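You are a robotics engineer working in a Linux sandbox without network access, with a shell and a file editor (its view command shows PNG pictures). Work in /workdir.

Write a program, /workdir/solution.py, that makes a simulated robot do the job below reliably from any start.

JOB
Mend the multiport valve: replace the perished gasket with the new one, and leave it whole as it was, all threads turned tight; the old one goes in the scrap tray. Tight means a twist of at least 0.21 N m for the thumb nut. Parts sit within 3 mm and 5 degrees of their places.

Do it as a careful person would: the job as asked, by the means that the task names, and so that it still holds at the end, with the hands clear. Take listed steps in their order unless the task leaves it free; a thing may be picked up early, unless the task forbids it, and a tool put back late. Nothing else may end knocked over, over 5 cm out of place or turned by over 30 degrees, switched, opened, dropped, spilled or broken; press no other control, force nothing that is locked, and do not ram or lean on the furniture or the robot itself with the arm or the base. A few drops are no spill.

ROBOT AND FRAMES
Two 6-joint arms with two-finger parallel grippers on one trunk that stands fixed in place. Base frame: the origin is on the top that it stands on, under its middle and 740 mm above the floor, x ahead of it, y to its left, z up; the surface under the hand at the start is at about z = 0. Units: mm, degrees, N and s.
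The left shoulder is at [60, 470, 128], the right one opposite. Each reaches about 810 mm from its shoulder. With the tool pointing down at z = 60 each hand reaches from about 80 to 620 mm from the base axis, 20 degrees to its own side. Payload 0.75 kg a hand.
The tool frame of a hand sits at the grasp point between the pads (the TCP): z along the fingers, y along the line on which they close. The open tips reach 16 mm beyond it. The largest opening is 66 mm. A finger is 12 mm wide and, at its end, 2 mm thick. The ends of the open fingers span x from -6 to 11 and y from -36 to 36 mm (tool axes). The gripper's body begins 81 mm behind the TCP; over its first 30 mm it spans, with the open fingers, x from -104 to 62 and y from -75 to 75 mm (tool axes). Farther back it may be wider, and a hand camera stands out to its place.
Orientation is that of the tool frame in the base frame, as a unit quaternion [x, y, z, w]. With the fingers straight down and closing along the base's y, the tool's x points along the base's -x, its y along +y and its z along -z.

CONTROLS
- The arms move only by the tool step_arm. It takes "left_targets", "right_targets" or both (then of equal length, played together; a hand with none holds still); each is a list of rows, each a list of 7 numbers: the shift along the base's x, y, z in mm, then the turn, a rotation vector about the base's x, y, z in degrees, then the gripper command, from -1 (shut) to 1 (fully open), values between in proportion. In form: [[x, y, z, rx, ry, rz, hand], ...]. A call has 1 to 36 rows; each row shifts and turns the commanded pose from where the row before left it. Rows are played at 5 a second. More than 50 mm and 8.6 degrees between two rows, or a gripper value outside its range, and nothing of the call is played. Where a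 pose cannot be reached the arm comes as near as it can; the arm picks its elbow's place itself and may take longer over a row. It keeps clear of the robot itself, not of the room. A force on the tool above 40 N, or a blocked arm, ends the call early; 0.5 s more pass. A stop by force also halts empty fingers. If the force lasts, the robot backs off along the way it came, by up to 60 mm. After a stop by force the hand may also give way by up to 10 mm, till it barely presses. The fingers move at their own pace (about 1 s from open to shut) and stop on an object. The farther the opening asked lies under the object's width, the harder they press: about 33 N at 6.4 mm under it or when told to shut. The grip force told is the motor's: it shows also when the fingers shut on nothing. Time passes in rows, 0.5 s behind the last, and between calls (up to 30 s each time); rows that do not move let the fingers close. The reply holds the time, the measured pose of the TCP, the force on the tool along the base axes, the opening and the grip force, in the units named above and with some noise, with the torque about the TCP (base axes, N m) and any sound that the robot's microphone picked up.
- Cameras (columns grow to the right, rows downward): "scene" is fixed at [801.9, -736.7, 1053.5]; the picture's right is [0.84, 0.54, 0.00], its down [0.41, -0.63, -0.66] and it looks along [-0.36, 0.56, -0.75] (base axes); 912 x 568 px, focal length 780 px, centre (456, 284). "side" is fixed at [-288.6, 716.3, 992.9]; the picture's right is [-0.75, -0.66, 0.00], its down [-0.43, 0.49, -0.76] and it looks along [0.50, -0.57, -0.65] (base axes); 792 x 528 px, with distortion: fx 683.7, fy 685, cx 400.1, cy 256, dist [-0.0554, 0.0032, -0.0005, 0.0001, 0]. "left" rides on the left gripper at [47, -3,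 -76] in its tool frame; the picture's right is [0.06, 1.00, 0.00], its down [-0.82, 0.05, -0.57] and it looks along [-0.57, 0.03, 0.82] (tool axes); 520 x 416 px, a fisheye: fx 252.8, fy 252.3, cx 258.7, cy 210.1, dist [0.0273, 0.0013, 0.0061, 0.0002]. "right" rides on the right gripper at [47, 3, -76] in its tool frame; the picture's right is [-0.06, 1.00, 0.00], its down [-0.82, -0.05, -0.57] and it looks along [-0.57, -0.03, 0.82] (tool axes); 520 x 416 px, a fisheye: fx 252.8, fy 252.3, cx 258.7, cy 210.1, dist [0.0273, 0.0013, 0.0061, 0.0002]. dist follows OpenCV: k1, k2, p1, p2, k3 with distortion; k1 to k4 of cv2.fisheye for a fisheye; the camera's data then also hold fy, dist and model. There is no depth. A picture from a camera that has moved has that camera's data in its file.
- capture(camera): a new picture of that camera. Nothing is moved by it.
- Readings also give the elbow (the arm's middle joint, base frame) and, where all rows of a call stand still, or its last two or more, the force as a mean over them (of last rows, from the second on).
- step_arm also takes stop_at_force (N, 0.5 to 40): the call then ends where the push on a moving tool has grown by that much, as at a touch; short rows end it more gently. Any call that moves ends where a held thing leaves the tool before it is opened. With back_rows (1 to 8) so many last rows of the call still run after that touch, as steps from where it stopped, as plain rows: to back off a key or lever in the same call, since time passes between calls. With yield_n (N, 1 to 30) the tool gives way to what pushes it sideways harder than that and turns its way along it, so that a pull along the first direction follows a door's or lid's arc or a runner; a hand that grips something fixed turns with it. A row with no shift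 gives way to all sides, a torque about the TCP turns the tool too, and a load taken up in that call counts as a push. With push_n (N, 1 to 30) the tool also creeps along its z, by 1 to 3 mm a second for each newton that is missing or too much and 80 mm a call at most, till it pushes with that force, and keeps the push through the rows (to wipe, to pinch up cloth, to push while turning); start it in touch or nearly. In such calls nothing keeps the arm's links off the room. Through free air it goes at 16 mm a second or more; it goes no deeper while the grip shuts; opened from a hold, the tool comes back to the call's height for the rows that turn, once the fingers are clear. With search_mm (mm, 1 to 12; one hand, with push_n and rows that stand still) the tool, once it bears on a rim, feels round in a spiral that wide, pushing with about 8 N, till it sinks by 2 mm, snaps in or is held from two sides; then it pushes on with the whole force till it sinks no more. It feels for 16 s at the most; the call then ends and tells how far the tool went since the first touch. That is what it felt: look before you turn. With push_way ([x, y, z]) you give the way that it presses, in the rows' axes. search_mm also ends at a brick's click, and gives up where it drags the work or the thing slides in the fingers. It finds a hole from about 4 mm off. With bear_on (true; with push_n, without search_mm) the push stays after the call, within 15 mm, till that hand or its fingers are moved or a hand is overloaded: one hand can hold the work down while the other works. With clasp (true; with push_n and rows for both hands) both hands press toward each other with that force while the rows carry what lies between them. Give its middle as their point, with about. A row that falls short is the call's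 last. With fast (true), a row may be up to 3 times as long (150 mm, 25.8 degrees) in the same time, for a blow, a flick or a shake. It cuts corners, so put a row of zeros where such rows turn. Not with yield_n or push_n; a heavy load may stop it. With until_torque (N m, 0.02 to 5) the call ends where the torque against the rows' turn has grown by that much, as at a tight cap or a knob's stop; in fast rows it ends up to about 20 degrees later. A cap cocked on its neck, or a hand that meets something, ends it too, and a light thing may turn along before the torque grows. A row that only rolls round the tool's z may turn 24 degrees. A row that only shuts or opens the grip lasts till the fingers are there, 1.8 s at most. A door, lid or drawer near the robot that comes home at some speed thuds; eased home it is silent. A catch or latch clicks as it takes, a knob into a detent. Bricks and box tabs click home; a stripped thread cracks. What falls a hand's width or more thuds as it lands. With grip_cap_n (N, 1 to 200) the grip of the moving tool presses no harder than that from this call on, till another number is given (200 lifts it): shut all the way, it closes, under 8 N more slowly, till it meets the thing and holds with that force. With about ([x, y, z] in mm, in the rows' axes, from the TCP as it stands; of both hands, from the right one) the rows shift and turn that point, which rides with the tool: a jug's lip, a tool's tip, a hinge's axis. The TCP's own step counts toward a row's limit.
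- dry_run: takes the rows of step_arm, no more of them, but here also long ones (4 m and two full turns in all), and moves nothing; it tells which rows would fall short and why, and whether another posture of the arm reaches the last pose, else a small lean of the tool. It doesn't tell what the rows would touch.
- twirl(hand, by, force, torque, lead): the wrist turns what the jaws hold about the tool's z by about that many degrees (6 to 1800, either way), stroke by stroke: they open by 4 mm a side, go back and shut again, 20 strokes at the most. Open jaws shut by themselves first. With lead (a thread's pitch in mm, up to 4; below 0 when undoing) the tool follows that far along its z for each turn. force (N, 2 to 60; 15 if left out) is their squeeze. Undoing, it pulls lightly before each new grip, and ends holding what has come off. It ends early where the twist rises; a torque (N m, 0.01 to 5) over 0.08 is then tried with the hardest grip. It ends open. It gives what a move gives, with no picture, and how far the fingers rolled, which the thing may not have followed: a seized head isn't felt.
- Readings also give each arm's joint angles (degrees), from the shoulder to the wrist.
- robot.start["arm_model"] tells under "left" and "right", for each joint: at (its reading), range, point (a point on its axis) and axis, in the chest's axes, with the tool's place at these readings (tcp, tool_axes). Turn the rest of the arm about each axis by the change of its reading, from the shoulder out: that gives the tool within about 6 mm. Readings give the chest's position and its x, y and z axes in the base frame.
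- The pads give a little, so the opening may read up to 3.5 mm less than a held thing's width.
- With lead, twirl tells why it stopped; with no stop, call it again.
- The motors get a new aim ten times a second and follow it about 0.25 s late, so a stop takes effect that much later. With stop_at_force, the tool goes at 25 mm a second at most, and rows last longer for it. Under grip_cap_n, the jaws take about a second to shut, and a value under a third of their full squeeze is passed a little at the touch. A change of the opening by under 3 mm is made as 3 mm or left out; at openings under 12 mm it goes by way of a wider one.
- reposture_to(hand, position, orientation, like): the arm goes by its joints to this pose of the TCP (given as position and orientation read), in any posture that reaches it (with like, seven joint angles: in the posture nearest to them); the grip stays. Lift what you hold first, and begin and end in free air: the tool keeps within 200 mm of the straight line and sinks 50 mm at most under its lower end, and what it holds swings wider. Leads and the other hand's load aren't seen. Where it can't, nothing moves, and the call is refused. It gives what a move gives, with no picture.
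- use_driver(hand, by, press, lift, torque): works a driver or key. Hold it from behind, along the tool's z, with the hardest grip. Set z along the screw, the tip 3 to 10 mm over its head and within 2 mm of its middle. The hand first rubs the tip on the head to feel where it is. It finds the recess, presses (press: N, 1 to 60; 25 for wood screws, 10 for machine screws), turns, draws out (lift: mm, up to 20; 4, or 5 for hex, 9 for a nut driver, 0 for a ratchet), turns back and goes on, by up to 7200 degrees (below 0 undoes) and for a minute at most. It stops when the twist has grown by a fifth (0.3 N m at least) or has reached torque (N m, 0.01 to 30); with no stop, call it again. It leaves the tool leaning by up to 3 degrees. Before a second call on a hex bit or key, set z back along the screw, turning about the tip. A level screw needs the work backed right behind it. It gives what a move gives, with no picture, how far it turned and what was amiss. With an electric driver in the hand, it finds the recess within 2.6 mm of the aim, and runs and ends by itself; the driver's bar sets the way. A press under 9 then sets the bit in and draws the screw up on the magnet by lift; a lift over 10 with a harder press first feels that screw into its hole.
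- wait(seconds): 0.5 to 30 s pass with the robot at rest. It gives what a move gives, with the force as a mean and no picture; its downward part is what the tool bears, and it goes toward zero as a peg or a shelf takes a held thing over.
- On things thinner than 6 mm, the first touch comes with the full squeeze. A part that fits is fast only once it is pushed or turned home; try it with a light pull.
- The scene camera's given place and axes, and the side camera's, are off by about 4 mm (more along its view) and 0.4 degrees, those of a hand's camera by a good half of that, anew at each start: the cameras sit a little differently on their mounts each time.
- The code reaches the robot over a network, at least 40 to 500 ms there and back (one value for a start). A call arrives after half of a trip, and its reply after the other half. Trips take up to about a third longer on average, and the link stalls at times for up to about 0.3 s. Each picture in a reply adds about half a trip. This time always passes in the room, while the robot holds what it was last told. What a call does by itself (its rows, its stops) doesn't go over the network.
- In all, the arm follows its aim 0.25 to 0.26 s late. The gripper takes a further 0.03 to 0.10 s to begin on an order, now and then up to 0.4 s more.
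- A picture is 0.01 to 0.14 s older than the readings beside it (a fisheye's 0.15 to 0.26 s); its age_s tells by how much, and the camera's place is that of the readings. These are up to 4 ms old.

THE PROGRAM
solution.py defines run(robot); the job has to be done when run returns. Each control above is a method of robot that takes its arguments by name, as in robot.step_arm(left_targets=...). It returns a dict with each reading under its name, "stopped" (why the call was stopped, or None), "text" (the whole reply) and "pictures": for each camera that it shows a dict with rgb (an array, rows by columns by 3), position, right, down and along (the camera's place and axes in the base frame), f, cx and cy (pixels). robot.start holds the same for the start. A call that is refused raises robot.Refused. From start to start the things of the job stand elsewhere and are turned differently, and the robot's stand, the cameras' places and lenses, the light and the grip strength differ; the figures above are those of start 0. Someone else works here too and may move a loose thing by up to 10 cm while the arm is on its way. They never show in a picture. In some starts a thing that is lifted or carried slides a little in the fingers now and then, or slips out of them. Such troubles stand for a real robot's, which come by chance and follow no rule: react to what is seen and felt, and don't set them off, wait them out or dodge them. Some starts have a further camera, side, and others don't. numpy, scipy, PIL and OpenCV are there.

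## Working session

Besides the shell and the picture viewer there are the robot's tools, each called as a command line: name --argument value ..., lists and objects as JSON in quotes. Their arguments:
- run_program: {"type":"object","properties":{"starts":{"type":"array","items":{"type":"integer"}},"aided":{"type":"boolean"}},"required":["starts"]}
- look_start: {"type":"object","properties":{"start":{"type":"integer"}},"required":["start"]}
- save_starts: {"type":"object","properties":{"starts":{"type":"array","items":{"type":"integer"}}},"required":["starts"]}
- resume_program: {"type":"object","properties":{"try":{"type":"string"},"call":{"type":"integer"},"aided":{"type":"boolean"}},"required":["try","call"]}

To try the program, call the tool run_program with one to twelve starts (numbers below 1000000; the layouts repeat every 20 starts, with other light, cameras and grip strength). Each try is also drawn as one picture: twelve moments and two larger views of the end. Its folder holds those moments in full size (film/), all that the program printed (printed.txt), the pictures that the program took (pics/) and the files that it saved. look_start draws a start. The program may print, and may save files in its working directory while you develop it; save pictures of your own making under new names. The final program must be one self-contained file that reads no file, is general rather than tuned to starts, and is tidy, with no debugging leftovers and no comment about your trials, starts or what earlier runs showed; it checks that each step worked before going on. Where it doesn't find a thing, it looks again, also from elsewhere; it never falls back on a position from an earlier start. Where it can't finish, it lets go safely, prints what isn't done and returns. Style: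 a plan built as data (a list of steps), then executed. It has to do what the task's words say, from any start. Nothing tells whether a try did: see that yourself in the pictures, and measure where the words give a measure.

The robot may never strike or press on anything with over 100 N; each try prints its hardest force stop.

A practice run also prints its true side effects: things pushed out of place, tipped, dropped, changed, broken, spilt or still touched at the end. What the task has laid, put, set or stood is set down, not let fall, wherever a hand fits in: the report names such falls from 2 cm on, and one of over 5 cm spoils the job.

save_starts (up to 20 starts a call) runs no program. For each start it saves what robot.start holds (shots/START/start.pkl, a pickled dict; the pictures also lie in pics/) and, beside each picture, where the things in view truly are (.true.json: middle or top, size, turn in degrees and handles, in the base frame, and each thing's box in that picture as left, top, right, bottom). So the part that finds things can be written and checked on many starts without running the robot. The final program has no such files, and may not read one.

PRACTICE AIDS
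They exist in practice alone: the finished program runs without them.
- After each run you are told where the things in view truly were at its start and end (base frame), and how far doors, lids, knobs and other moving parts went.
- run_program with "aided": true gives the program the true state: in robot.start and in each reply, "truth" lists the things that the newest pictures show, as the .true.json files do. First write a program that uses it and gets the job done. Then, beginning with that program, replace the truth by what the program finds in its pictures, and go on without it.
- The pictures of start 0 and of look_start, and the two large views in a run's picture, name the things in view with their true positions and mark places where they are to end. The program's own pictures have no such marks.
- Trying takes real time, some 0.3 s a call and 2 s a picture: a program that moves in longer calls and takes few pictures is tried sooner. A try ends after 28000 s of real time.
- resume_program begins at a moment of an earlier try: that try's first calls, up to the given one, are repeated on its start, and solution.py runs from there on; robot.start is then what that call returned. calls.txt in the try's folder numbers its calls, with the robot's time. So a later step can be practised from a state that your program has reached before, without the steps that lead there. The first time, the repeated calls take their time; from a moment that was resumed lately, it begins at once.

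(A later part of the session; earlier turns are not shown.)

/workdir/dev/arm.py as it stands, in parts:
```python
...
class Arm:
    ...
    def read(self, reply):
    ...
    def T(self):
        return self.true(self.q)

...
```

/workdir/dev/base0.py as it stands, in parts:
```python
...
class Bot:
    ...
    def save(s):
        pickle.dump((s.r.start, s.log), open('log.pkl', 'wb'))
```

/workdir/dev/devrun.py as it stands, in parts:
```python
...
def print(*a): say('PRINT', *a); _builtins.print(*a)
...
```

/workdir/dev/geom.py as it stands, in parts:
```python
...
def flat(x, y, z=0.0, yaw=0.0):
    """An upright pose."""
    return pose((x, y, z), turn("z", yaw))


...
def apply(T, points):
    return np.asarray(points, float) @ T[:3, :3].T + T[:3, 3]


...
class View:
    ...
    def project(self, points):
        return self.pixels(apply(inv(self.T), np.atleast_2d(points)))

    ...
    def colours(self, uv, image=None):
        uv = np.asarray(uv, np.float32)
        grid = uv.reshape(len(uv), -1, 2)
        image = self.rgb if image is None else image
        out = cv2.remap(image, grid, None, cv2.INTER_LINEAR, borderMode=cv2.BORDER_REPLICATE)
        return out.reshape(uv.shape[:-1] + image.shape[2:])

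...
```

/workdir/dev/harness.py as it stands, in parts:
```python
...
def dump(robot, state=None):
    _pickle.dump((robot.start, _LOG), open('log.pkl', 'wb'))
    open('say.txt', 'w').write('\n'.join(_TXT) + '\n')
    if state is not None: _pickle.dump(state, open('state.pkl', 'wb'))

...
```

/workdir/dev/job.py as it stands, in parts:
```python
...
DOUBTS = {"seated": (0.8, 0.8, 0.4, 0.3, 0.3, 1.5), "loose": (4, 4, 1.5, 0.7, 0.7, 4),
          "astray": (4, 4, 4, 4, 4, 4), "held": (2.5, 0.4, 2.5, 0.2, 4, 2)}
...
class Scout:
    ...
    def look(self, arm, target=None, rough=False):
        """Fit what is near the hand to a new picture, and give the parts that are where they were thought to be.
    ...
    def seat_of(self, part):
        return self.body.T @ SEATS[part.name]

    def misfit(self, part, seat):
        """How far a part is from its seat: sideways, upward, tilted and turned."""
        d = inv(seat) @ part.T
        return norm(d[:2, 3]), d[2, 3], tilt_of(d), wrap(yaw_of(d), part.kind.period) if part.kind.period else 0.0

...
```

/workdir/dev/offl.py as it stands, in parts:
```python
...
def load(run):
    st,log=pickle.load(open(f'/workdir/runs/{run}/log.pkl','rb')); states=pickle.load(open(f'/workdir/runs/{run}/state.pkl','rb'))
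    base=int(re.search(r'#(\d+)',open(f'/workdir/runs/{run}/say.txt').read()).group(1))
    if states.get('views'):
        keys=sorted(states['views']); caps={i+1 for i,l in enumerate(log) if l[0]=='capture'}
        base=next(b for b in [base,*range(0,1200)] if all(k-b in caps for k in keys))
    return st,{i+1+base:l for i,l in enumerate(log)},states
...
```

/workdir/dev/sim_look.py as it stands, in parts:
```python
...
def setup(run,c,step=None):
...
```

```bash
cd /workdir; cat dev/offl.py; cat dev/devrun.py | head -120; ls runs | sed 's/_start.*//' | sort | uniq -c | tail -16; ls runs/052_* -d; ls runs/052_start*/ | head -20
```

```text
from t22 import *
from room import *
import re
np.set_printoptions(suppress=True, precision=1, linewidth=200)
def load(run):
    st,log=pickle.load(open(f'/workdir/runs/{run}/log.pkl','rb')); states=pickle.load(open(f'/workdir/runs/{run}/state.pkl','rb'))
    base=int(re.search(r'#(\d+)',open(f'/workdir/runs/{run}/say.txt').read()).group(1))
    if states.get('views'):
        keys=sorted(states['views']); caps={i+1 for i,l in enumerate(log) if l[0]=='capture'}
        base=next(b for b in [base,*range(0,1200)] if all(k-b in caps for k in keys))
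    return st,{i+1+base:l for i,l in enumerate(log)},states
def view_at(log,states,c):
    d=states['views'][c]; v=View(log[c][2]['pictures'][d['side']]); v.T=d['T']@d['mount']; hide_fingers(v,d['mount'],d['gap']); return v,d
def old_views(run):
    st,log,states=load(run); S=states[1]; arms={}
    for ad in S['arms']:
        a=Arm.__new__(Arm); a.__dict__.update(ad); arms[a.side]=a
    out={}
    for c,(n,k,r) in log.items():
        if 'left_position' in r:
            for a in arms.values(): a.read(r)
        elif k['camera'] in arms:
            a=arms[k['camera']]; v=View(r['pictures'][a.side]); v.T=a.T@a.mount; hide_fingers(v,a.mount,a.gap); out[c]=v
    return out,S


# DEV runner
import time as _time, copy as _copy
TRUE = {'lever': ('selector lever', (-26, 0, 10)), 'cover': ('valve cover', (18, 0, 25)), 'rotor': ('valve rotor', (0, 0, 33)),
        'old gasket': ('perished gasket', (0, 0, 4)), 'new gasket': ('new gasket', (0, 0, 4)), 'tray': ('scrap tray', (0, 0, 16)),
        'leaflet': ('leaflet', (0, 0, 133)), **{n: ('thumb nut', (0, 0, 23)) for n in NUTS}}
_ROBOT = None
def truth_of(part, T=None):
    if not _ROBOT.truth or part.name not in TRUE: return ''
    name, off = TRUE[part.name]; T = part.T if T is None else T; c = apply(T, off)
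    ts = sorted((t for t in _ROBOT.truth if t['name'] == name), key=lambda t: norm(np.array(t['centre']) - c))
    if not ts: return 'unseen'
    t = ts[0]; return f"true {[int(x) for x in t['centre']]} y{wrap(t['yaw'] + 90):.0f} t{t['tilt']} err {c - np.array(t['centre'])}"
def _n(): return f'#{_ROBOT.n + BASE} t={_ROBOT.time:.0f}'
_VIEWS = {}
def note_view(job, arm):
    _VIEWS[_ROBOT.n + BASE] = dict(side=arm.side, T=arm.T, mount=arm.mount, gap=arm.gap, load=arm.load.name if arm.load else None, parts={n: (p.T.copy(), p.state) for n, p in job.parts.items()})
def note_look(job, arm, things, shift, before, target):
    say(_n(), 'look', arm.side, 'arm', twist(inv(before) @ arm.T), ' '.join(f'{p.name}:{t.seen}/{t.support:.2f}' for p, t in things.items() if t.seen or p in (target, arm.load)))
    for p in (target, arm.load):
        if p in things: say('      ', p.name, 'moved', twist(inv(p.T) @ shift @ things[p].T), 'at', (shift @ things[p].T)[:3, 3], f'y{yaw_of(things[p].T):.0f} t{tilt_of(things[p].T):.1f}', truth_of(p, shift @ things[p].T))
def note_spot(job, part, thing):
    say(_n(), 'spot', part.name, *((thing.T[:3, 3], f'y{yaw_of(thing.T):.0f} t{tilt_of(thing.T):.0f}', thing.seen, thing.support, thing.score, truth_of(part, thing.T)) if thing else ('none',)))
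def note_arm(job, arm, what, part):
    say(_n(), what, part.name, arm.side, 'T', arm.T[:3, 3], f'head {heading(arm.T):.0f} lean {180 - tilt_of(arm.T):.0f}', 'q', arm.q.round(0), 'gap', arm.gap)
def note_sink(job, arm, goal, height):
    d = arm.T @ arm.hold
    say(_n(), f'   sink {height:.1f}', d[:3, 3] - goal[:3, 3], 'F', arm.reply[arm.side + '_force'])
def note_swing(sp, shut, stopped):
    a = sp.arm
    say(_n(), f'   swing {"shut" if shut else "open"} yaw {sp.yaw:.0f} turns {sp.nut.turns:.2f} tq {-a.wrist_torque:.2f}', 'off', gap_between(a.T @ pose((0, 0, 6.5)), sp.pose(sp.yaw, sp.nut.turns) @ pose((0, 0, 6.5))), 'gap', a.gap, 'F', a.reply[a.side + '_force'], 'STOP' if stopped else '')
def _freeze(m):
    d = dict(busy=m.busy.side if m.busy else None, floor=(m.room.floor.bare.astype(np.float16), m.room.floor.paper.astype(np.float16)),
             parts={n: {k: v for k, v in p.__dict__.items() if k != 'kind'} for n, p in m.parts.items()},
             arms=[{k: (v.name if k == 'load' and v else v) for k, v in a.__dict__.items() if k not in ('robot', 'reply')} for a in m.arms])
    return _copy.deepcopy(d)
def _thaw(robot, d):
    m = Mechanic.__new__(Mechanic); m.robot = robot; m.arms = []
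    for ad in d['arms']:
        a = Arm.__new__(Arm); a.__dict__.update(ad); a.robot = robot; m.arms.append(a)
        if 'left_position' in robot.start: a.read(robot.start)
    m.room = Room(m.arms); m.parts = m.room.parts; m.body = m.parts['body']
    m.room.floor.bare, m.room.floor.paper = (x.astype(np.float32) for x in d['floor'])
    for n, pd in d['parts'].items(): m.parts[n].__dict__.update(pd)
    for a in m.arms: a.load = m.parts[a.load] if a.load else None
    m.busy = next((a for a in m.arms if a.side == d['busy']), None)
    return m
def print(*a): say('PRINT', *a); _builtins.print(*a)
BASE = 0
_RNG = np.random.default_rng(); _travel = Mechanic.travel; _DROPPED = set(); _STEP = [0]
def _dropping(self, arm, q):
    if not (DROP and arm.load and _STEP[0] not in _DROPPED and _RNG.random() < DROP.get(arm.load.name.rstrip(' 123'), 0)):
        return _travel(self, arm, q)
    _DROPPED.add(_STEP[0]); path = self.room.route(arm, q); k = int(_RNG.integers(1, len(path) + 1))
    aim = arm.command(arm.q + arm.lag); rows = []
    for j, p in enumerate(path[:k + 3] + path[-1:] * max(0, k + 3 - len(path))):
        new = arm.command(p); step = gap_between(aim, new); aim = new; n = int(max(norm(step[:3]) / 49, norm(step[3:]) / 8.5)) + 1
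        rows += [[*map(float, step / n), -1.0 if j < k else (arm.load.kind.width + 9) / 33 - 1]] * n
    for j in range(0, len(rows), 36): arm.read(arm.robot.step_arm(**{arm.side + '_targets': rows[j:j + 36]}))
    arm.lag = np.zeros(6); arm.grip(0.0)
    say(_n(), 'INJECT', arm.load.name, k, len(path), (arm.T @ arm.hold)[:3, 3], 'gap', arm.gap)
    raise Trouble('injected')
Mechanic.travel = _dropping
def _tumble(m, name):
    part = m.parts[name]
    if name == 'cover':
        arm, goal = m.carry(part, partial(m.room.spots, part, pose((0, 0, 68), turn('y', -98))))
        arm.move(raised(goal, 25) @ inv(arm.hold)); arm.grip(OPEN); arm.move(arm.T @ pose((0, 0, -40)))
    elif 'gasket' in name:
        def goals(arm):
            places = [g[0][:3, 3] for g in m.room.spots(part, UPRIGHT, arm) if g]; _RNG.shuffle(places)
            return [[flat(*p, yaw) @ GASKET_ON_EDGE @ flat(0, 0, 0, spin) for yaw in range(0, 360, 45) for spin in range(0, 360, 36)] for p in places[:2]]
        arm, goal = m.carry(part, goals)
        arm.move(raised(goal, 1.0) @ inv(arm.hold), 5.0); arm.settle(raised(goal, -0.5) @ inv(arm.hold), 1, 1); arm.grip(14.0); arm.move(arm.T @ pose((0, 0, -40)), 4.0)
    else:
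        arm, goal = m.carry(part, partial(m.room.spots, part, part.kind.rests[0]))
        arm.move(arm.T @ pose(R=turn('x', _RNG.uniform(-25, 25)))); arm.grip(part.kind.opening)
    part.T, part.state, arm.load = goal, 'lost', None
    arm.rise(60)
def _scenario(m, name, count):
    part = m.parts[name]
    for k in range(count):
        say(f'---- tumble {k} {_n()}')
        if not m.attempt(_tumble, name): break
        m.look(m.busy); before = truth_of(part).split(' err')[0]; n = _ROBOT.n
        ok = m.attempt(Mechanic.park, name)
        print('CYCLE', before, '->', ok, truth_of(part).split(' err')[0], _ROBOT.n - n, 'calls')
        if not ok: break
def run(robot):
    global _ROBOT, BASE, RESUME
    if isinstance(RESUME, dict): RESUME = RESUME[min(RESUME, key=lambda t: abs(t - robot.start['time_s']))]
    watchdog(LIMIT); robot = _ROBOT = Spy(robot); states, first, t0 = {}, 0, _time.time()
    try:
        if RESUME:
            states = _pickle.load(open(f'/workdir/runs/{RESUME[0]}/state.pkl', 'rb')); first = RESUME[1]
            BASE = states[first]['call']; m = _thaw(robot, states[first]); states = {k: v for k, v in states.items() if isinstance(k, int) and k <= first}
            if PATCH:
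                BASE = PATCH[0]; d = _pickle.load(open(f'/workdir/runs/{RESUME[0]}/state.pkl', 'rb'))['views'][PATCH[1]]
                for n, (T, s) in d['parts'].items(): m.parts[n].T, m.parts[n].state = T, s
                a = m.busy = next(a for a in m.arms if a.side == d['side'])
                a.load = m.parts[d['load']]; a.hold = inv(d['T']) @ a.load.T; a.grasp = inv(a.hold); a.opening = a.told = 0.0; a.lag = np.zeros(6)
                m.recover()
        else: m = Mechanic(robot)
        for k in range(first, min((LAST if LAST >= 0 else first) + 1, len(PLAN))):
            states[k] = dict(_freeze(m), call=robot.n + BASE); step = PLAN[k]; _STEP[0] = k
            say(f'==== step {k} {step[0].__name__} {step[1:]} {_n()} real {_time.time() - t0:.0f} cpu {_time.process_time():.0f}')
            if not m.attempt(*step):
                m.give_up(); print('Not done from step', k); break
            if k == 0: say('V', m.body.T[:3, 3], yaw_of(m.body.T), 'leaflet', m.parts['leaflet'].state, m.room.floor.score, yaw_of(m.parts['leaflet'].T), truth_of(m.parts['leaflet']), [a.error for a in m.arms])
        else:
            for sc in SCEN or (): _scenario(m, *sc)
            states[k + 1] = dict(_freeze(m), call=robot.n + BASE); print('reached the end', _n(), f'real {_time.time() - t0:.0f}')
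    except BaseException:
        say(_tb.format_exc()); _builtins.print('CRASH')
    finally:
        _signal.alarm(0); states['end'] = dict(_freeze(m), call=robot.n + BASE); states['views'] = _VIEWS; dump(robot, states)
     12 043
      1 044
      1 045
     12 046
     12 047
     12 048
     12 049
      4 050
      4 051
     12 052
      1 053
      1 054
     12 055
     12 056
      1 x76
      1 x78
runs/052_start107
runs/052_start108
runs/052_start109
runs/052_start110
runs/052_start111
runs/052_start112
runs/052_start113
runs/052_start114
runs/052_start115
runs/052_start116
runs/052_start117
runs/052_start118
runs/052_start107/:
calls.txt
film
film.png
log.pkl
pics
printed.txt
say.txt
solution.py
state.pkl

runs/052_start108/:
calls.txt
film
film.png
log.pkl
pics
printed.txt
say.txt
solution.py
```

View /workdir/runs/056_start194/pics/720_right.png

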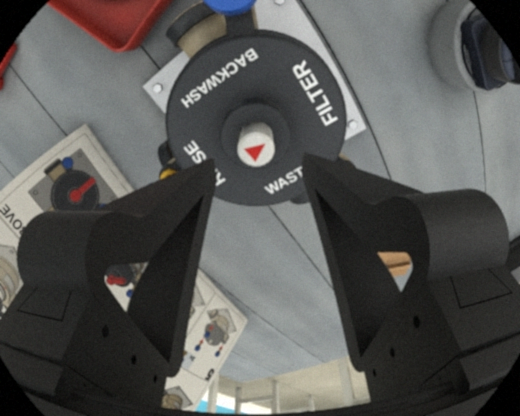

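```bash
cd /workdir; nproc; for r in runs/04[3-9]_* runs/052_*; do [ -f $r/say.txt ] || continue; awk -v r=$r '/==== step 20/{f=1} /==== step 21/{f=0} f&&/rotor moved/{s=$0; sub(/.* at /,"",s); print r, s}' $r/say.txt; done | cut -c6-110 | head -120
```

```text
2
046_start112 [196.1  -4.1  77.1] y0 t0.1 true [190, 0, 110] y0 t0 err [ 6.1 -4.1  0.1]
046_start113 [247.9 -51.6  77.1] y0 t0.1 true [240, -50, 110] y-1 t0 err [ 7.9 -1.6  0.1]
046_start115 [194.  -49.1  77. ] y-0 t0.1 true [190, -50, 110] y0 t0 err [ 4.   0.9 -0. ]
046_start116 [238.5 -53.   77. ] y-0 t0.1 true [240, -50, 110] y0 t0 err [-1.4 -3.   0. ]
046_start117 [190.8   1.6  76.9] y0 t0.1 true [190, 0, 110] y0 t0 err [ 0.9  1.6 -0.1]
046_start118 [285.9  -3.   76.7] y1 t0.0 true [290, 0, 110] y0 t0 err [-4.1 -3.1 -0.3]
046_start119 [253.2  51.3  77. ] y0 t0.1 true [239, 50, 110] y0 t0 err [14.2  1.3  0. ]
046_start120 [291.9  -1.3  76.9] y-0 t0.1 true [290, 0, 110] y-1 t0 err [ 1.9 -1.3 -0.1]
046_start121 [139.4  49.9  76.9] y0 t0.1 true [140, 50, 110] y-1 t0 err [-0.7  0.  -0.1]
046_start122 [139.9  -0.9  76.8] y0 t0.0 true [140, 0, 110] y-1 t0 err [-0.1 -0.8 -0.2]
046_start123 [248.3   2.2  77. ] y0 t0.1 true [240, 0, 110] y3 t0 err [8.4 2.1 0. ]
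047_start124 [204.   -1.2  77.2] y-0 t0.0 true [189, 0, 110] y0 t0 err [14.9 -1.2  0.2]
047_start125 [147.7  45.7  77. ] y-0 t0.1 true [140, 50, 110] y0 t0 err [ 7.6 -4.3 -0. ]
047_start126 [235.3  47.7  76.9] y0 t0.0 true [240, 49, 110] y1 t0 err [-4.7 -1.4 -0.1]
047_start127 [292.5   2.4  76.8] y-0 t0.1 true [290, 0, 110] y0 t0 err [ 2.5  2.5 -0.2]
047_start130 [291.9  -4.1  77.2] y-0 t0.1 true [290, 0, 110] y0 t0 err [ 1.9 -4.1  0.2]
047_start131 [299.4 -54.   77. ] y0 t0.1 true [290, -50, 110] y0 t0 err [ 9.5 -4.   0. ]
047_start132 [192.   -3.6  76.8] y-0 t0.0 true [190, 0, 110] y1 t0 err [ 2.  -3.6 -0.2]
047_start133 [246.  -53.2  77.1] y1 t0.1 true [240, -50, 110] y0 t0 err [ 6.  -3.2  0.1]
047_start134 [237.7 -51.6  77.1] y-0 t0.1 true [239, -50, 110] y0 t0 err [-1.3 -1.6  0.1]
047_start135 [190.1 -50.7  77.1] y-0 t0.1 true [190, -50, 110] y1 t0 err [ 0.1 -0.6  0.1]
048_start136 [244.5 -52.6  77. ] y-0 t0.0 true [240, -50, 110] y0 t0 err [ 4.5 -2.6 -0. ]
048_start137 [191.1   0.9  77.2] y0 t0.0 true [190, 0, 110] y0 t0 err [1.1 0.9 0.2]
048_start138 [286.7  -1.3  77.1] y-0 t0.0 true [290, 0, 110] y-1 t0 err [-3.3 -1.3  0.1]
048_start139 [250.9  50.1  77. ] y0 t0.1 true [240, 50, 110] y0 t0 err [10.9  0.1 -0. ]
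048_start140 [290.2   0.4  77. ] y-0 t0.0 true [290, -1, 110] y0 t0 err [0.3 1.4 0. ]
048_start141 [135.5  46.5  77.1] y-0 t0.0 true [140, 50, 110] y0 t0 err [-4.5 -3.6  0.1]
048_start142 [141.6   1.   76.8] y0 t0.1 true [140, 0, 110] y0 t0 err [ 1.6  1.  -0.2]
048_start143 [249.6   4.1  77. ] y-0 t0.0 true [240, 0, 110] y0 t0 err [ 9.6  4.1 -0. ]
048_start145 [156.5  47.9  77.2] y-1 t0.0 true [140, 50, 110] y0 t0 err [16.4 -2.1  0.2]
048_start148 [135.4  52.3  76.9] y-1 t0.1 true [140, 50, 110] y-1 t0 err [-4.6  2.3 -0.1]
048_start149 [134.2  50.   76.7] y0 t0.1 true [140, 50, 110] y1 t0 err [-5.7  0.2 -0.3]
048_start151 [294.1 -53.4  77. ] y0 t0.1 true [290, -50, 110] y1 t0 err [ 4.1 -3.4  0. ]
052_start107 [294.3   0.9  77.2] y0 t0.1 true [290, 0, 110] y0 t0 err [4.3 0.9 0.2]
052_start110 [285.5  -2.3  76.8] y-0 t0.1 true [290, 0, 110] y0 t0 err [-4.4 -2.3 -0.2]
052_start111 [293.7 -54.5  77. ] y-0 t0.1 true [290, -50, 110] y0 t0 err [ 3.7 -4.5  0. ]
052_start112 [194.4  -4.6  77. ] y1 t0.1 true [190, 0, 110] y0 t0 err [ 4.4 -4.6  0. ]
052_start113 [246.6 -52.7  77.1] y0 t0.1 true [240, -50, 110] y-1 t0 err [ 6.6 -2.6  0.1]
052_start114 [244.6 -52.4  77.2] y0 t0.0 true [239, -50, 110] y0 t0 err [ 5.6 -2.3  0.2]
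052_start115 [194.7 -49.1  77. ] y0 t0.0 true [190, -50, 110] y0 t0 err [ 4.7  0.9 -0. ]
052_start116 [237.6 -53.4  77. ] y0 t0.1 true [240, -51, 110] y1 t0 err [-2.4 -2.4 -0. ]
052_start118 [285.7  -2.8  77. ] y0 t0.1 true [289, 0, 110] y0 t0 err [-3.4 -2.8 -0. ]
```

```bash
cd /workdir/dev; cat > t78.py <<'EOF'
from sim_look import *
import glob, re
def cases():
    for r in sorted(glob.glob('/workdir/runs/04[678]_*')+glob.glob('/workdir/runs/052_*')):
        try: t=open(r+'/say.txt').read()
        except: continue
        if '==== step 20' not in t: continue
        s=t.split('==== step 20')[1].split('==== step 21')[0]
        m=re.search(r'#(\d+) t=\d+ look[^\n]*\n\s+rotor moved[^\n]*true \[[^\]]*\] y(-?\d+)',s)
        if m: yield r.split('/')[-1],int(m.group(1)),int(m.group(2))
if __name__=='__main__':
    part=int(sys.argv[1]); out=[]
    for run,c,y in list(cases())[part::2]:
        row=[]
        for d,off in ((12,0),(30,0),(30,7),(30,-7),(30,15)):
            m,a=setup(run,c); job.DOUBTS['seated']=(0.8,0.8,0.4,0.3,0.3,1.5)
            rot=m.parts['rotor']; rot.T=rot.T@flat(0,0,0,off)
            model=m.model
            def wide(arm,p,T,w=False,model=model,d=d):
                th=model(arm,p,T,w)
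                if p.name=='rotor': th.doubt[5]=d; wide.last=th
                return th
            m.model=wide
            seen=m.look(a,rot); row.append((rot in seen,m.misfit(rot,m.seat_of(rot))[3]-y,wide.last.seen,wide.last.support))
        print(run,y,' '.join(f'{"" if s else "X"}{e:5.1f}({n}/{p:.2f})' for s,e,n,p in row),flush=True); out.append([e for _,e,_,_ in row])
    print('mean',np.mean(out,0),'sd',np.std(out,0))
EOF
export OMP_NUM_THREADS=1; (timeout 250 python3 t78.py 0 > /tmp/a0 2>&1 &  timeout 250 python3 t78.py 1 > /tmp/a1 2>&1; wait); cat /tmp/a0 /tmp/a1
```

```text
046_start112 0   2.3(47/0.98)   3.6(47/0.96)   3.7(47/0.96)   2.3(46/0.95)   4.4(46/0.95)
046_start115 0   1.1(48/0.96)   1.4(48/0.96)   2.1(48/0.95)   1.2(48/0.96)   2.8(47/0.93)
046_start117 0  -1.7(47/0.89)  -2.7(49/0.94)  -2.9(49/0.94)  -3.5(49/0.94)  -0.9(47/0.89)
046_start119 0  -3.8(46/0.93)  -5.0(45/0.91)  -4.4(45/0.91)  -5.7(44/0.89)  -3.0(47/0.96)
046_start121 -1   0.2(30/1.00)   0.1(30/1.00)   0.2(30/1.00)  -0.2(30/1.00)   0.4(30/1.00)
046_start123 3   0.1(50/1.00)   1.0(49/0.99)   1.3(49/0.99)   0.6(48/0.99)   1.9(49/0.97)
047_start125 0   0.1(36/0.99)   0.1(36/0.99)   0.2(36/0.99)  -0.1(36/0.99)   0.4(36/0.99)
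047_start127 0   1.7(48/1.00)   2.5(47/0.98)   2.9(47/0.98)   1.7(48/1.00)   3.6(47/0.98)
047_start131 0   2.2(44/0.89)   2.8(45/0.91)   3.1(45/0.91)   2.7(45/0.91)   3.4(44/0.89)
047_start133 0   2.6(47/0.95)   4.1(48/0.96)   4.6(46/0.95)   2.6(47/0.95)   5.2(46/0.93)
047_start135 1   1.7(54/0.96)   2.7(53/0.94)   3.2(53/0.94)   2.3(53/0.94)   3.5(53/0.94)
048_start137 0  -4.1(54/0.92)  -5.8(53/0.92)  -5.0(52/0.92)  -4.5(52/0.92)  -4.3(54/0.92)
048_start139 0  -2.8(51/0.96)  -3.9(50/0.96)  -2.9(50/0.96)  -4.2(50/0.96)  -2.1(51/0.97)
048_start141 0   0.4(31/1.00)   0.5(31/1.00)   0.7(31/1.00)   0.4(31/1.00)   0.8(31/1.00)
048_start143 0   2.2(57/0.98)   2.9(56/0.96)   2.6(56/0.96)   2.3(56/0.97)   2.9(55/0.96)
048_start148 -1  -0.0(32/1.00)  -0.5(32/1.00)   0.0(32/1.00)  -0.7(32/1.00)   0.3(32/1.00)
048_start151 1   0.1(48/0.98)   1.0(48/0.96)   2.4(49/0.96)  -0.9(48/0.98)   3.4(46/0.91)
052_start110 0   1.7(48/1.00)   2.1(48/1.00)   2.6(48/1.00)   1.8(48/1.00)   2.9(47/0.98)
052_start112 0   1.5(47/0.98)   2.8(47/0.98)   3.2(46/0.95)   1.2(47/0.98)   4.7(45/0.91)
052_start114 0   3.1(54/0.96)   4.8(54/0.96)   5.2(52/0.92)   3.7(54/0.96)   5.6(53/0.94)
052_start116 1   1.4(46/0.95)   2.2(45/0.93)   2.1(46/0.95)   1.2(46/0.95)   3.1(45/0.93)
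mean [0.5 0.8 1.2 0.2 1.9] sd [2.  2.9 2.8 2.6 2.7]
046_start113 -1   1.3(49/1.00)   1.4(49/1.00)   1.6(49/1.00)   1.1(49/1.00)   2.1(49/1.00)
046_start116 0   1.9(50/0.98)   3.1(50/0.98)   3.2(50/0.98)   2.2(50/0.98)   3.9(50/0.96)
046_start118 0  -1.7(50/0.98)  -3.0(50/0.98)  -1.7(50/0.98)  -3.1(49/0.98)  -0.2(50/1.00)
046_start120 -1  -2.1(49/0.95)  -3.7(48/0.93)  -2.8(47/0.93)  -4.1(48/0.93)  -2.0(48/0.95)
046_start122 -1   4.6(46/0.80)   6.1(46/0.81)   7.9(47/0.83)   5.1(45/0.80)   9.7(49/0.85)
047_start124 0  -3.7(53/0.94)  -4.9(52/0.94)  -4.3(53/0.94)  -5.7(50/0.92)  -4.1(53/0.94)
047_start126 1  -3.2(44/0.92)  -4.0(44/0.92)  -3.6(44/0.92)  -4.5(44/0.92)  -3.1(44/0.92)
047_start130 0   3.8(53/0.96)   4.8(51/0.92)   5.7(51/0.92)   4.6(52/0.94)   6.2(51/0.92)
047_start132 1   0.2(52/1.00)   0.6(53/1.00)   1.2(54/1.00)   0.3(52/1.00)   2.1(53/0.98)
047_start134 0   2.0(51/0.99)   2.7(51/0.99)   2.8(51/0.99)   2.8(51/0.99)   3.1(50/0.97)
048_start136 0   1.6(57/1.00)   2.2(56/0.98)   3.2(56/0.98)   1.5(57/1.00)   3.7(56/0.98)
048_start138 -1  -2.6(51/0.93)  -3.8(51/0.93)  -3.2(51/0.93)  -4.3(51/0.93)  -2.8(51/0.93)
048_start140 0  -1.6(50/0.98)  -2.8(49/0.96)  -0.7(51/1.00)  -4.9(48/0.94)   0.6(51/0.98)
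048_start142 0   3.9(47/0.88)   6.7(47/0.88)   6.9(47/0.88)   1.1(47/0.86)   7.8(47/0.86)
048_start145 0  -0.1(32/1.00)  -0.1(32/1.00)   0.1(32/1.00)  -0.3(32/1.00)   0.2(32/1.00)
048_start149 1   2.1(45/0.84)   4.9(45/0.84)   5.6(46/0.85)   4.4(45/0.84)   7.4(45/0.83)
052_start107 0   1.8(53/1.00)   2.4(53/1.00)   2.9(51/0.96)   1.6(53/1.00)   3.4(51/0.96)
052_start111 0   1.0(51/0.96)   1.3(51/0.96)   1.3(50/0.96)   1.0(51/0.96)   1.6(51/0.96)
052_start113 -1   1.9(51/1.00)   2.2(51/1.00)   2.3(51/1.00)   1.3(51/1.00)   2.5(51/1.00)
052_start115 0   0.7(50/0.98)   0.9(50/0.98)   1.6(50/0.98)   0.7(50/0.98)   2.4(49/0.96)
052_start118 0  -3.1(48/0.89)  -4.2(48/0.89)  -4.0(48/0.89)  -5.0(48/0.90)  -0.6(49/0.93)
mean [ 0.4  0.6  1.2 -0.2  2.1] sd [2.4 3.5 3.5 3.3 3.6]
```

```bash
cd /workdir/dev; grep -n "class View" -A62 solid.py geom.py hand.py | sed 's/^[a-z]*.py-//' | head -90; grep -n "def turn_by_labels" -B2 -A24 find.py; head -12 geom.py
```

```text
geom.py:73:class View:
74-    """A picture and its camera; T is the camera's pose in the base frame."""
75-
76-    def __init__(self, picture):
77-        self.rgb = picture["rgb"].astype(np.float32)
78-        self.height, self.width = self.rgb.shape[:2]
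79-        axes = np.array([picture["right"], picture["down"], picture["along"]], float).T
80-        self.T = pose(picture["position"], Rotation.from_matrix(axes).as_matrix())
81-        self.focal = np.array([picture["f"], picture.get("fy", picture["f"])], float)
82-        self.centre = np.array([picture["cx"], picture["cy"]], float) - 0.5
83-        self.fisheye = picture.get("model") == "fisheye"
84-        self.dist = np.array(picture.get("dist", np.zeros(5)), float)
85-        self.clear = np.ones((self.height, self.width), np.uint8)
86-        self.likeness, self.covariance = None, None
87-
88-    def _bend(self, r):
89-        """The lens's factor at an angle (fisheye) or a tangent (other lenses)."""
90-        k, r2 = self.dist, r * r
91-        if self.fisheye:
92-            return 1 + r2 * (k[0] + r2 * (k[1] + r2 * (k[2] + r2 * k[3])))
93-        return 1 + r2 * (k[0] + r2 * (k[1] + r2 * k[4]))
94-
95-    def pixels(self, q):
96-        """Pixels of points given in the camera's frame."""
97-        side = np.hypot(q[:, 0], q[:, 1]) + 1e-9
98-        r = np.arctan2(side, q[:, 2]) if self.fisheye else np.minimum(side / np.maximum(q[:, 2], 1e-6), 1.5)
99-        return self.centre + self.focal * q[:, :2] * (r * self._bend(r) / side)[:, None]
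100-
101-    def rays(self, uv):
102-        """Unit rays through pixels, in the camera's frame."""
103-        xy = (np.asarray(uv, float) - self.centre) / self.focal
104-        seen = np.hypot(xy[:, 0], xy[:, 1]) + 1e-9
105-        r = seen
106-        for _ in range(6):
107-            r = seen / self._bend(r)
108-        angle = r if self.fisheye else np.arctan(r)
109-        return np.c_[xy * (np.sin(angle) / seen)[:, None], np.cos(angle)]
110-
111-    def project(self, points):
112-        return self.pixels(apply(inv(self.T), np.atleast_2d(points)))
113-
114-    def hide(self, points):
115-        """Leave out of account the part of the picture that these points span."""
116-        local = apply(inv(self.T), points)
117-        uv = self.pixels(local[local[:, 2] > 5])
118-        if len(uv):
119-            cv2.fillConvexPoly(self.clear, cv2.convexHull(np.round(uv).astype(np.int32)), 0)
120-
121-    def colours(self, uv, image=None):
122-        uv = np.asarray(uv, np.float32)
123-        grid = uv.reshape(len(uv), -1, 2)
124-        image = self.rgb if image is None else image
125-        out = cv2.remap(image, grid, None, cv2.INTER_LINEAR, borderMode=cv2.BORDER_REPLICATE)
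126-        return out.reshape(uv.shape[:-1] + image.shape[2:])
127-
128-    def shows(self, uv):
129-        """Which pixels lie in the picture and are not hidden by the hand."""
130-        u, v = np.round(uv[..., 0]).astype(int), np.round(uv[..., 1]).astype(int)
131-        inside = (u >= 2) & (u < self.width - 2) & (v >= 2) & (v < self.height - 2)
132-        return inside & (self.clear[np.clip(v, 0, self.height - 1), np.clip(u, 0, self.width - 1)] > 0)
164-
165-
166:def turn_by_labels(view, T):
167-    """How much farther than at the pose T the cover is turned, going by its white labels."""
168-    ring = np.array([polar(radius, angle, 32.05) for radius in range(34, 50, 2) for angle in range(360)])
169-    uv, labels = view.project(apply(T, ring)), (distance(LABELS, ring) < 0).reshape(-1, 360)
170-    shown, light = view.shows(uv), tone(view.colours(uv))[:, 0]
171-    light = shown * (light - light @ shown / max(shown.sum(), 1))
172-    return max(sorted(range(-40, 41), key=abs), key=lambda angle: np.roll(labels, angle, 1).ravel() @ light)
173-
174-
175-def find(view, kind, guessed, others=(), least=0.5):
176-    """Of the guesses, the thing whose edges a view shows best, with at least this share of them; or None."""
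177-    found = []
178-    for T in (T for T, score in guessed if score > HINT):
179-        height = apply(T, kind.shell)[:, 2].min()
180-        if not kind.rests_at(T):
181-            doubt = [7, 7, 12, 10, 10, 8]
182-        else:
183-            doubt = [7, 7, 2, 1, 1, 6] if height < 20 else [7, 7, 5, 5, 5, 6]
184-        thing = Thing(kind.at(T).solids, T, doubt, pivot=kind.middle(T))
185-        packing = [Thing(kind.packing, flat(*T[:2, 3]), None, False)] if kind.packing and 6 < height < 20 else []
186-        fit(view, [thing, *others, *packing], None, (10, 6, 4, 2.5, 2))
187-        thing.score = next(score for G, score in guessed if G is T)  # DEV
188-        TRIED.append(thing)  # DEV
189-        enough = max(20, 0.4 * kind.size * view.focal[0] / norm(T[:3, 3] - view.T[:3, 3]))
190-        if thing.seen >= enough and thing.support > least:
from dataclasses import dataclass, replace
from functools import cache, partial

import cv2
import numpy as np
from scipy.spatial.transform import Rotation


# ---------------------------------------------------------------- poses

def pose(p=(0, 0, 0), R=None):
    """A 4 x 4 pose from a place and a rotation matrix."""
```

```bash
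cd /workdir/dev; cat > t79.py <<'EOF'
from t78 import *
import pickle
out=[]
for run,c,y in cases():
    m,a=setup(run,c); rot=m.parts['rotor']; m.look(a,rot)
    seat=m.seat_of(rot); T=rot.T@flat(0,0,0,-m.misfit(rot,seat)[3])
    v=m.view; v.likeness=None; out.append((run,y,v,T))
pickle.dump(out,open('/tmp/stems.pkl','wb'))
g=np.mgrid[-11:11:0.125,-11:11:0.125].transpose(1,2,0); tiles=[]
for run,y,v,T in out:
    uv=v.project(apply(T,np.c_[g.reshape(-1,2),np.full(g.size//2,66.05)])).reshape(g.shape)
    t=cv2.remap(v.rgb,uv.astype(np.float32),None,cv2.INTER_CUBIC).clip(0,255).astype(np.uint8)
    cv2.putText(t,f'{run[-3:]} {y}',(2,12),0,.45,(255,255,0)); 
    for p in [(-5.6,0),(3.9,4.2),(3.9,-4.2)]: cv2.circle(t,(int((p[1]+11)*8),int((p[0]+11)*8)),2,(0,255,0))
    tiles.append(t)
from PIL import Image
Image.fromarray(np.vstack([np.hstack(tiles[i:i+7]) for i in range(0,28,7)])).save('/tmp/stems.png')
EOF
OMP_NUM_THREADS=1 python3 t79.py
```

```text
(no output)
```

View /tmp/stems.png

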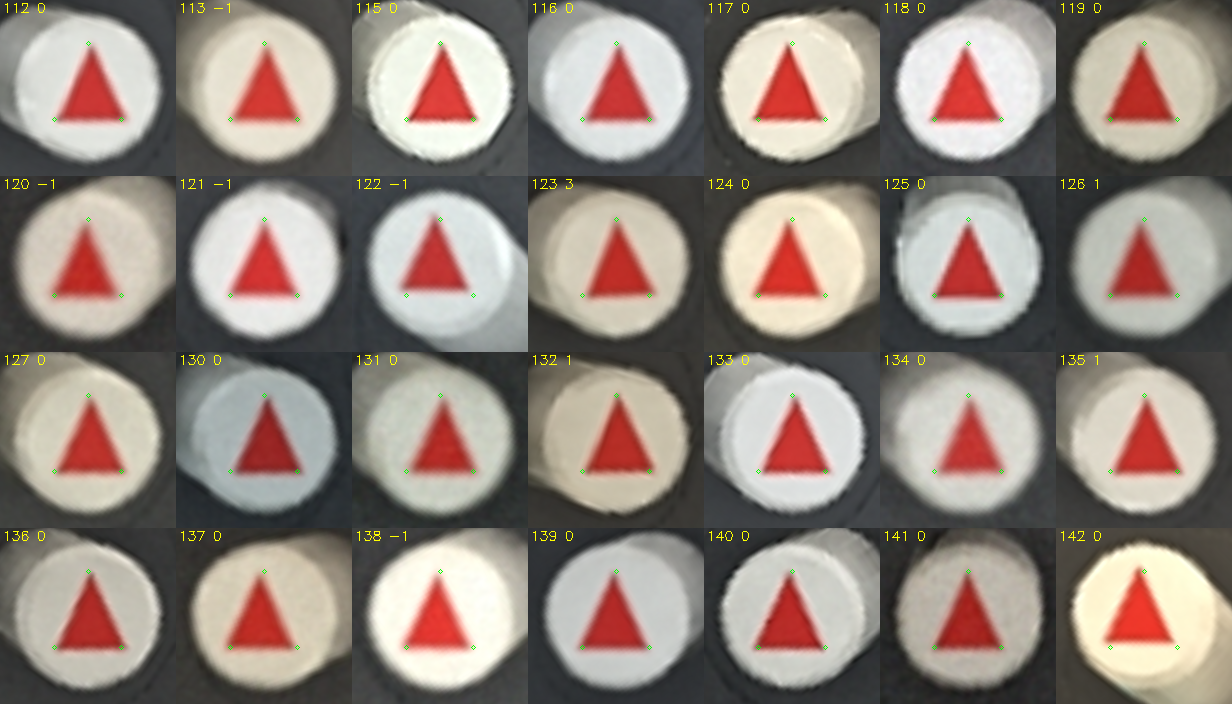

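```bash
cd /workdir/dev; cat > t80.py <<'EOF'
from offl import *
import pickle
from scipy.optimize import least_squares
D=pickle.load(open('/tmp/stems.pkl','rb'))
def patch(v,T,R=7.5):
    x,y=np.mgrid[-R:R+.01:0.2,-R:R+.01:0.2].reshape(2,-1); k=np.hypot(x,y)<R; x,y=x[k],y[k]
    return x,y,v.colours(v.project(apply(T,np.c_[x,y,np.full(len(x),66.6)])))
def mom(v,T,mode):
    x,y,rgb=patch(v,T)
    red=rgb[:,0]-rgb[:,1] if mode%2==0 else -rgb[:,1]
    lo,hi=np.percentile(red,[35,92]); w=np.clip(((red-lo)/(hi-lo)-.5)*(2 if mode<2 else 1.4)+.5,0,1)
    z=-(x+1j*y); z=z-w@z/w.sum()
    return np.degrees(np.angle(w@z**3))/3
def temp(v,T):
    x,y,rgb=patch(v,T); g=rgb[:,1]
    def res(p):
        z=(x+1j*y-p[0]-1j*p[1])*np.exp(-1j*np.radians(p[2])); X,Y=z.real,z.imag
        d=[3.9+p[3]-X]+[((X+5.6)*4.2-s*Y*9.5)/np.hypot(4.2,9.5)+p[3] for s in (1,-1)]
        f=np.prod([1/(1+np.exp(-(e/p[4]).clip(-30,30))) for e in d],0)
        return p[5]+p[6]*f-g
    return least_squares(res,[0,0,0,0,.3,g.max(),g.min()-g.max()]).x[2]
if __name__=='__main__':
    E=np.array([[mom(v,T,k)-y for k in range(4)]+[temp(v,T)-y]+[mom(v,T@flat(1,-1,0,20),k)+20-y for k in (0,1)] for run,y,v,T in D])
    np.set_printoptions(precision=2); print(E.mean(0),E.std(0),abs(E).max(0),sep='\n'); print(E[:,0]); print(E[:,4])
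EOF
OMP_NUM_THREADS=1 python3 t80.py
```

```text
[-0.02 -0.04 -0.01 -0.03 -0.04 -0.02  2.77]
[0.29 0.29 0.3  0.29 0.3  0.3  2.13]
[0.63 0.53 0.63 0.55 0.58 0.65 7.7 ]
[ 0.22  0.11 -0.24  0.36  0.07  0.09 -0.43  0.3  -0.2   0.18 -0.33 -0.38 -0.18 -0.47 -0.09  0.36 -0.43  0.3  -0.18  0.12 -0.63  0.62 -0.24  0.27 -0.18 -0.47  0.17 -0.45 -0.12 -0.19  0.55  0.01 -0.08
 -0.09  0.19  0.02  0.41  0.09  0.13  0.04  0.19 -0.17]
[ 0.17  0.03 -0.16  0.35 -0.04  0.01 -0.45  0.24 -0.14  0.38 -0.17 -0.57 -0.11 -0.58 -0.04  0.43 -0.5   0.12  0.    0.36 -0.46  0.44 -0.42  0.2  -0.31 -0.46  0.23 -0.15 -0.17 -0.18  0.46  0.06 -0.34
 -0.23  0.13  0.19  0.39  0.09 -0.04 -0.01  0.09 -0.43]
```

```bash
cd /workdir; for r in runs/04[3-9]_* runs/052_*; do [ -f $r/say.txt ] || continue; echo -n "$(grep -h '^yaw lever' $r/say.txt | awk '{printf "%s,", $3}') "; done; echo; grep -c '^yaw lever' runs/0[2-5]*/say.txt | grep -v ':[01]$'; echo rotor; grep -c '^yaw rotor' runs/0[2-5]*/say.txt | grep -v ':[01]$'; grep -n "def move" -A22 dev/arm.py; grep -n "def settle" -A22 dev/arm.py; grep -n "def relax" -A12 dev/arm.py
```

```text
              0.59, 0.11,  0.38, 0.21, -0.65, -0.41, -0.52, -0.87, 0.10, 1.05, 1.56, 0.31, -0.50, -0.00, 0.82,   0.33, 1.71, 3.20,-0.54, -0.37, 0.22, 0.24, 0.38, -1.76, -0.49, 0.31, -1.84, -0.32, 0.81, 0.55, -0.41, -0.24, -0.44, 2.46,0.05, 0.63,   -0.09, 0.27, 0.12, 1.24, -0.60, 0.56, 0.25,  -1.02, 
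runs/030_start18/say.txt:2
runs/037_start51/say.txt:2
runs/047_start132/say.txt:2
runs/048_start151/say.txt:2
rotor
runs/037_start42/say.txt:2
225:    def move(self, goal, pace=8.0, rest=2, touching=False):
226-        self.follow(self.line(goal, pace), rest, touching)
227-
228-    def rise(self, height):
229-        self.follow(list(np.linspace(self.q, self.lifted(self.q, height), int(height / 6) + 2)[1:]), rest=2)
230-
231-    def settle(self, goal, aside, up, point=(0, 0, 0)):
232-        """Correct what friction has left over on the way to a pose, till a point of the tool is this near to it."""
233-        for _ in range(4):
234-            d = gap_between(self.T @ pose(point), goal @ pose(point))
235-            if norm(d[:2]) < aside and abs(d[2]) < up and norm(d[3:]) < 0.5 + 0.5 * aside:
236-                break
237-            self.move(goal)
238-
239-    def press(self, force, rows, **options):
240-        """Push down with a force. The call that ends it with a stop brings the command back to the arm."""
241-        if not self.play([np.zeros(6)] * rows, push_n=force, push_way=[0, 0, -1], **options):
242-            self.play([np.array([0, 0, -1.0, 0, 0, 0])] * 6, stop_at_force=0.5)
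243-
244-    def pull(self, force):
245-        """Pull up on what is gripped, by steps, till it resists with this force; tell whether it came away."""
246-        low = self.T
247-        for height in (6, 10, 14, 18, 22):
231:    def settle(self, goal, aside, up, point=(0, 0, 0)):
232-        """Correct what friction has left over on the way to a pose, till a point of the tool is this near to it."""
233-        for _ in range(4):
234-            d = gap_between(self.T @ pose(point), goal @ pose(point))
235-            if norm(d[:2]) < aside and abs(d[2]) < up and norm(d[3:]) < 0.5 + 0.5 * aside:
236-                break
237-            self.move(goal)
238-
239-    def press(self, force, rows, **options):
240-        """Push down with a force. The call that ends it with a stop brings the command back to the arm."""
241-        if not self.play([np.zeros(6)] * rows, push_n=force, push_way=[0, 0, -1], **options):
242-            self.play([np.array([0, 0, -1.0, 0, 0, 0])] * 6, stop_at_force=0.5)
243-
244-    def pull(self, force):
245-        """Pull up on what is gripped, by steps, till it resists with this force; tell whether it came away."""
246-        low = self.T
247-        for height in (6, 10, 14, 18, 22):
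248-            self.move(raised(low, height), 3.0, 1, touching=True)
249-            say("pull", height, gap_between(low, self.T)[:3], self.borne)  # DEV
250-            if self.T[2, 3] - low[2, 3] > 3.5:
251-                return True
252-            if -self.borne > force:
253-                break
257:    def relax(self):
258-        """Take the command back to where the arm is, so that it presses on nothing."""
259-        self.play([gap_between(self.command(self.q + self.lag), self.command(self.q))])
260-        self.lag = np.zeros(6)
261-
262-    def grip(self, opening, cap=200.0):
263-        self.opening = opening
264-        self.play([np.zeros(6)], grip_cap_n=cap)
265-
266-    def view(self):
267-        """A new picture of the hand's camera, placed where the camera is thought to be."""
268-        view = View(self.robot.capture(camera=self.side)["pictures"][self.side])
269-        view.T = self.T @ self.mount
```

```bash
cd /workdir; grep -n "misfit rotor\|misfit cover\|rotor moved\|cover moved" runs/046_start123/say.txt | tail -16 | cut -c1-170; awk '/==== step 20/{f=1} f' runs/046_start123/say.txt | cut -c1-200 | tail -32
```

```text
235:       rotor moved [ 0.  -0.3  0.  -0.1 -0.1 -0.3] at [248.4   3.7  87.8] y0 t0.3 true [240, 1, 121] y0 t0 err [ 8.4  2.7 -0.2]
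244:       rotor moved [-0.3 -0.3 -0.  -0.2  0.1 -0.1] at [249.3   3.   77.1] y0 t0.3 true [241, 0, 110] y0 t0 err [8.1 2.9 0.1]
245:held misfit rotor 0.69 0.13 0.24 -0.20
247:       rotor moved [-0.1 -0.1 -0.4 -0.1  0.1 -0. ] at [249.2   2.8  76.8] y0 t0.2 true [241, 0, 110] y0 t0 err [ 8.2  2.8 -0.2]
248:misfit rotor 0.64 -0.22 0.09 -0.21 False
251:       cover moved [ 0.   0.3  0.3 -0.1  0.1 -0. ] at [ 517.2 -396.9    0.9] y-45 t0.3 true [518, -415, 25] y-46 t0 err [11.9  5.4  0.9]
255:       cover moved [-0.3 -0.5  0.   0.4 -0.3  0.2] at [ 515.  -397.7   84.7] y-46 t0.4 true [516, -416, 108] y-46 t0 err [11.6  5.7  1.8]
257:       cover moved [ 0.1  0.1 -5.1 -0.2  0.1 -0.9] at [248.1   4.8 156.2] y-0 t0.4 true [257, 0, 181] y-6 t0 err [9.2 4.7 0.1]
259:       cover moved [ 0.   0.   0.  -0.1 -0.  -0.2] at [249.9   3.6 117.9] y1 t0.2 true [259, -1, 143] y-5 t0 err [ 8.8  4.8 -0.1]
265:       cover moved [ 0.  -0.   0.  -0.1 -0.  -0.2] at [248.3   2.1  94.8] y0 t0.4 true [258, -3, 119] y-5 t0 err [8.4 5.2 0.8]
272:       cover moved [-0.7 -2.2  1.2 -2.2  0.9  0.4] at [248.    0.6  96.2] y1 t2.5 true [258, -4, 121] y-9 t2 err [ 8.4  5.9 -0.1]
283:       cover moved [-0.4 -0.3 -0.  -0.2  0.1 -0.4] at [248.7   3.2  75. ] y0 t0.2 true [258, -3, 100] y-12 t0 err [8.6 6.2 0.1]
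284:held misfit cover 0.37 0.01 0.38 -0.20
286:       cover moved [ 0.1  0.  -0.1 -0.1  0.2 -2.6] at [248.8   3.4  75.1] y-2 t0.2 true [258, -3, 100] y-12 t0 err [8.7 5.5 0.1]
287:misfit cover 0.54 0.10 0.26 -2.77 False
430:       rotor moved [-0.2 -0.7  0.   0.1  0.1  0.1] at [248.3   2.2  77. ] y0 t0.1 true [240, 0, 110] y3 t0 err [8.4 2.1 0. ]
==== step 21 fit_in ('lever',) #623 t=1719 real 982 cpu 108
#625 t=1724 look right arm [0. 0. 0. 0. 0. 0.] lever:96/0.87 body:10/1.00
       lever moved [ 0.   0.8 -0.1 -0.1  0.1 -0. ] at [ 416.8 -210.4    0.6] y1 t3.6 true [381, -215, 9] y1 t4 err [9.2 4.  0. ]
#629 t=1730 took lever right T [ 417.9 -210.    20.7] head 21 lean 3 q [ 38.  21. 102.  -3.  51.  19.] gap 28.40
pull 6 [0.7 1.  6.4] -5.00
#633 t=1738 look right arm [0. 0. 0. 0. 0. 0.] lever:83/0.82 body:40/0.77
       lever moved [ 0.5  0.2  0.1  1.8 -4.5 -1.9] at [ 419.6 -207.6   90. ] y-1 t7.9 true [383, -212, 98] y0 t5 err [ 9.5  4.4 -1.7]
#635 t=1742 look right arm [-0.1  0.  -0.1 -0.  -0.  -0. ] lever:76/0.84 cover:44/0.62 old gasket:104/0.95 nut 1:21/0.99 nut 2:50/0.91 nut 3:26/0.88 tray:58/0.78 body:92/0.88
       lever moved [-0.4 -0.   1.   0.2 -0.5 -0.1] at [236.7 -24.5 224.2] y1 t0.9 true [203, -28, 235] y1 t3 err [ 7.5  3.  -1.2]
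#637 t=1747 look right arm [ 0.1 -0.1  0.1  0.  -0.  -0. ] lever:71/0.76 cover:92/0.68 old gasket:28/0.95 nut 1:44/0.91 nut 2:76/0.86 nut 3:76/0.95 tray:34/0.86 body:147/0.83
       lever moved [-0.1 -0.2  0.7  0.2 -0.2  0. ] at [249.1   3.  148.2] y1 t0.6 true [216, 0, 159] y1 t4 err [ 7.1  2.5 -0.9]
#640 t=1752    sink 14.4 [-0.5  0.5 12.4] F [4.8, 9.8, 3.1]
#641 t=1754    sink 12.2 [-1.   0.2  9.2] F [5.3, 16.1, 2.2]
#642 t=1755    sink 10.1 [-0.6  0.3  9. ] F [3.2, 6.5, -0.8]
#643 t=1756    sink 8.0 [-0.6  0.1  7.2] F [5.8, 14.1, 2.9]
#645 t=1758    sink 2.6 [-0.5  0.   3.5] F [4.7, 13.8, 4.5]
#646 t=1760    sink 0.7 [-0.5  0.1  3.3] F [5.7, 12.3, 4.7]
#647 t=1761    sink -1.2 [-0.5  0.1  3.3] F [4.0, 11.7, 6.6]
  #649 t=1766.0 step_arm ['heard: snap', "stopped in row 3 (right hand): the force on the tool changed by as much as was asked; the commanded pose now lies on the row's line, as far along as the tool 
#649 t=1766    sink 14.0 [ 0.3 -0.   2.8] F [-4.0, -9.2, -6.0]
#650 t=1766 look right arm [-0.1  0.1  0.1  0.  -0.   0. ] lever:71/0.76 cover:107/0.75 old gasket:2/0.62 nut 1:45/0.94 nut 2:87/0.90 nut 3:86/0.89 tray:25/0.85 body:138/0.81
       lever moved [ 0.3  0.1 -0.3  0.1 -0.1  0.7] at [248.9   2.2 131.5] y1 t1.9 true [216, -1, 141] y1 t2 err [6.8 2.5 0.2]
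held misfit lever 0.55 2.51 1.89 0.43
#654 t=1772 look right arm [-0.  -0.  -0.1 -0.  -0.   0. ] lever:94/0.83 cover:93/0.65 old gasket:40/0.97 nut 1:67/0.87 nut 2:66/0.90 nut 3:66/0.94 tray:33/0.77 body:145/0.79
       lever moved [-0.9  1.2 -1.9 -0.2 -0.2  0.8] at [247.8   3.4 130.1] y2 t1.3 true [214, 0, 139] y2 t0 err [7.7 2.3 0.8]
misfit lever 1.30 1.10 1.25 1.38 True
==== step 22 align ('lever',) #654 t=1772 real 1020 cpu 112
#656 t=1775 look right arm [ 0.2  0.   0.1 -0.   0.  -0. ] lever:101/0.95 cover:99/0.67 old gasket:23/0.94 nut 1:67/0.83 nut 2:64/0.84 nut 3:64/0.95 tray:34/0.79 body:116/0.80
       lever moved [-0.2  1.   0.4 -0.1 -0.   0.2] at [248.1   3.1 129.4] y2 t0.0 true [214, 0, 139] y2 t0 err [8.1 2.2 0.4]
yaw lever 1.56
==== step 23 clear_hands () #656 t=1775 real 1022 cpu 113
PRINT reached the end #657 t=1781 real 1023
```

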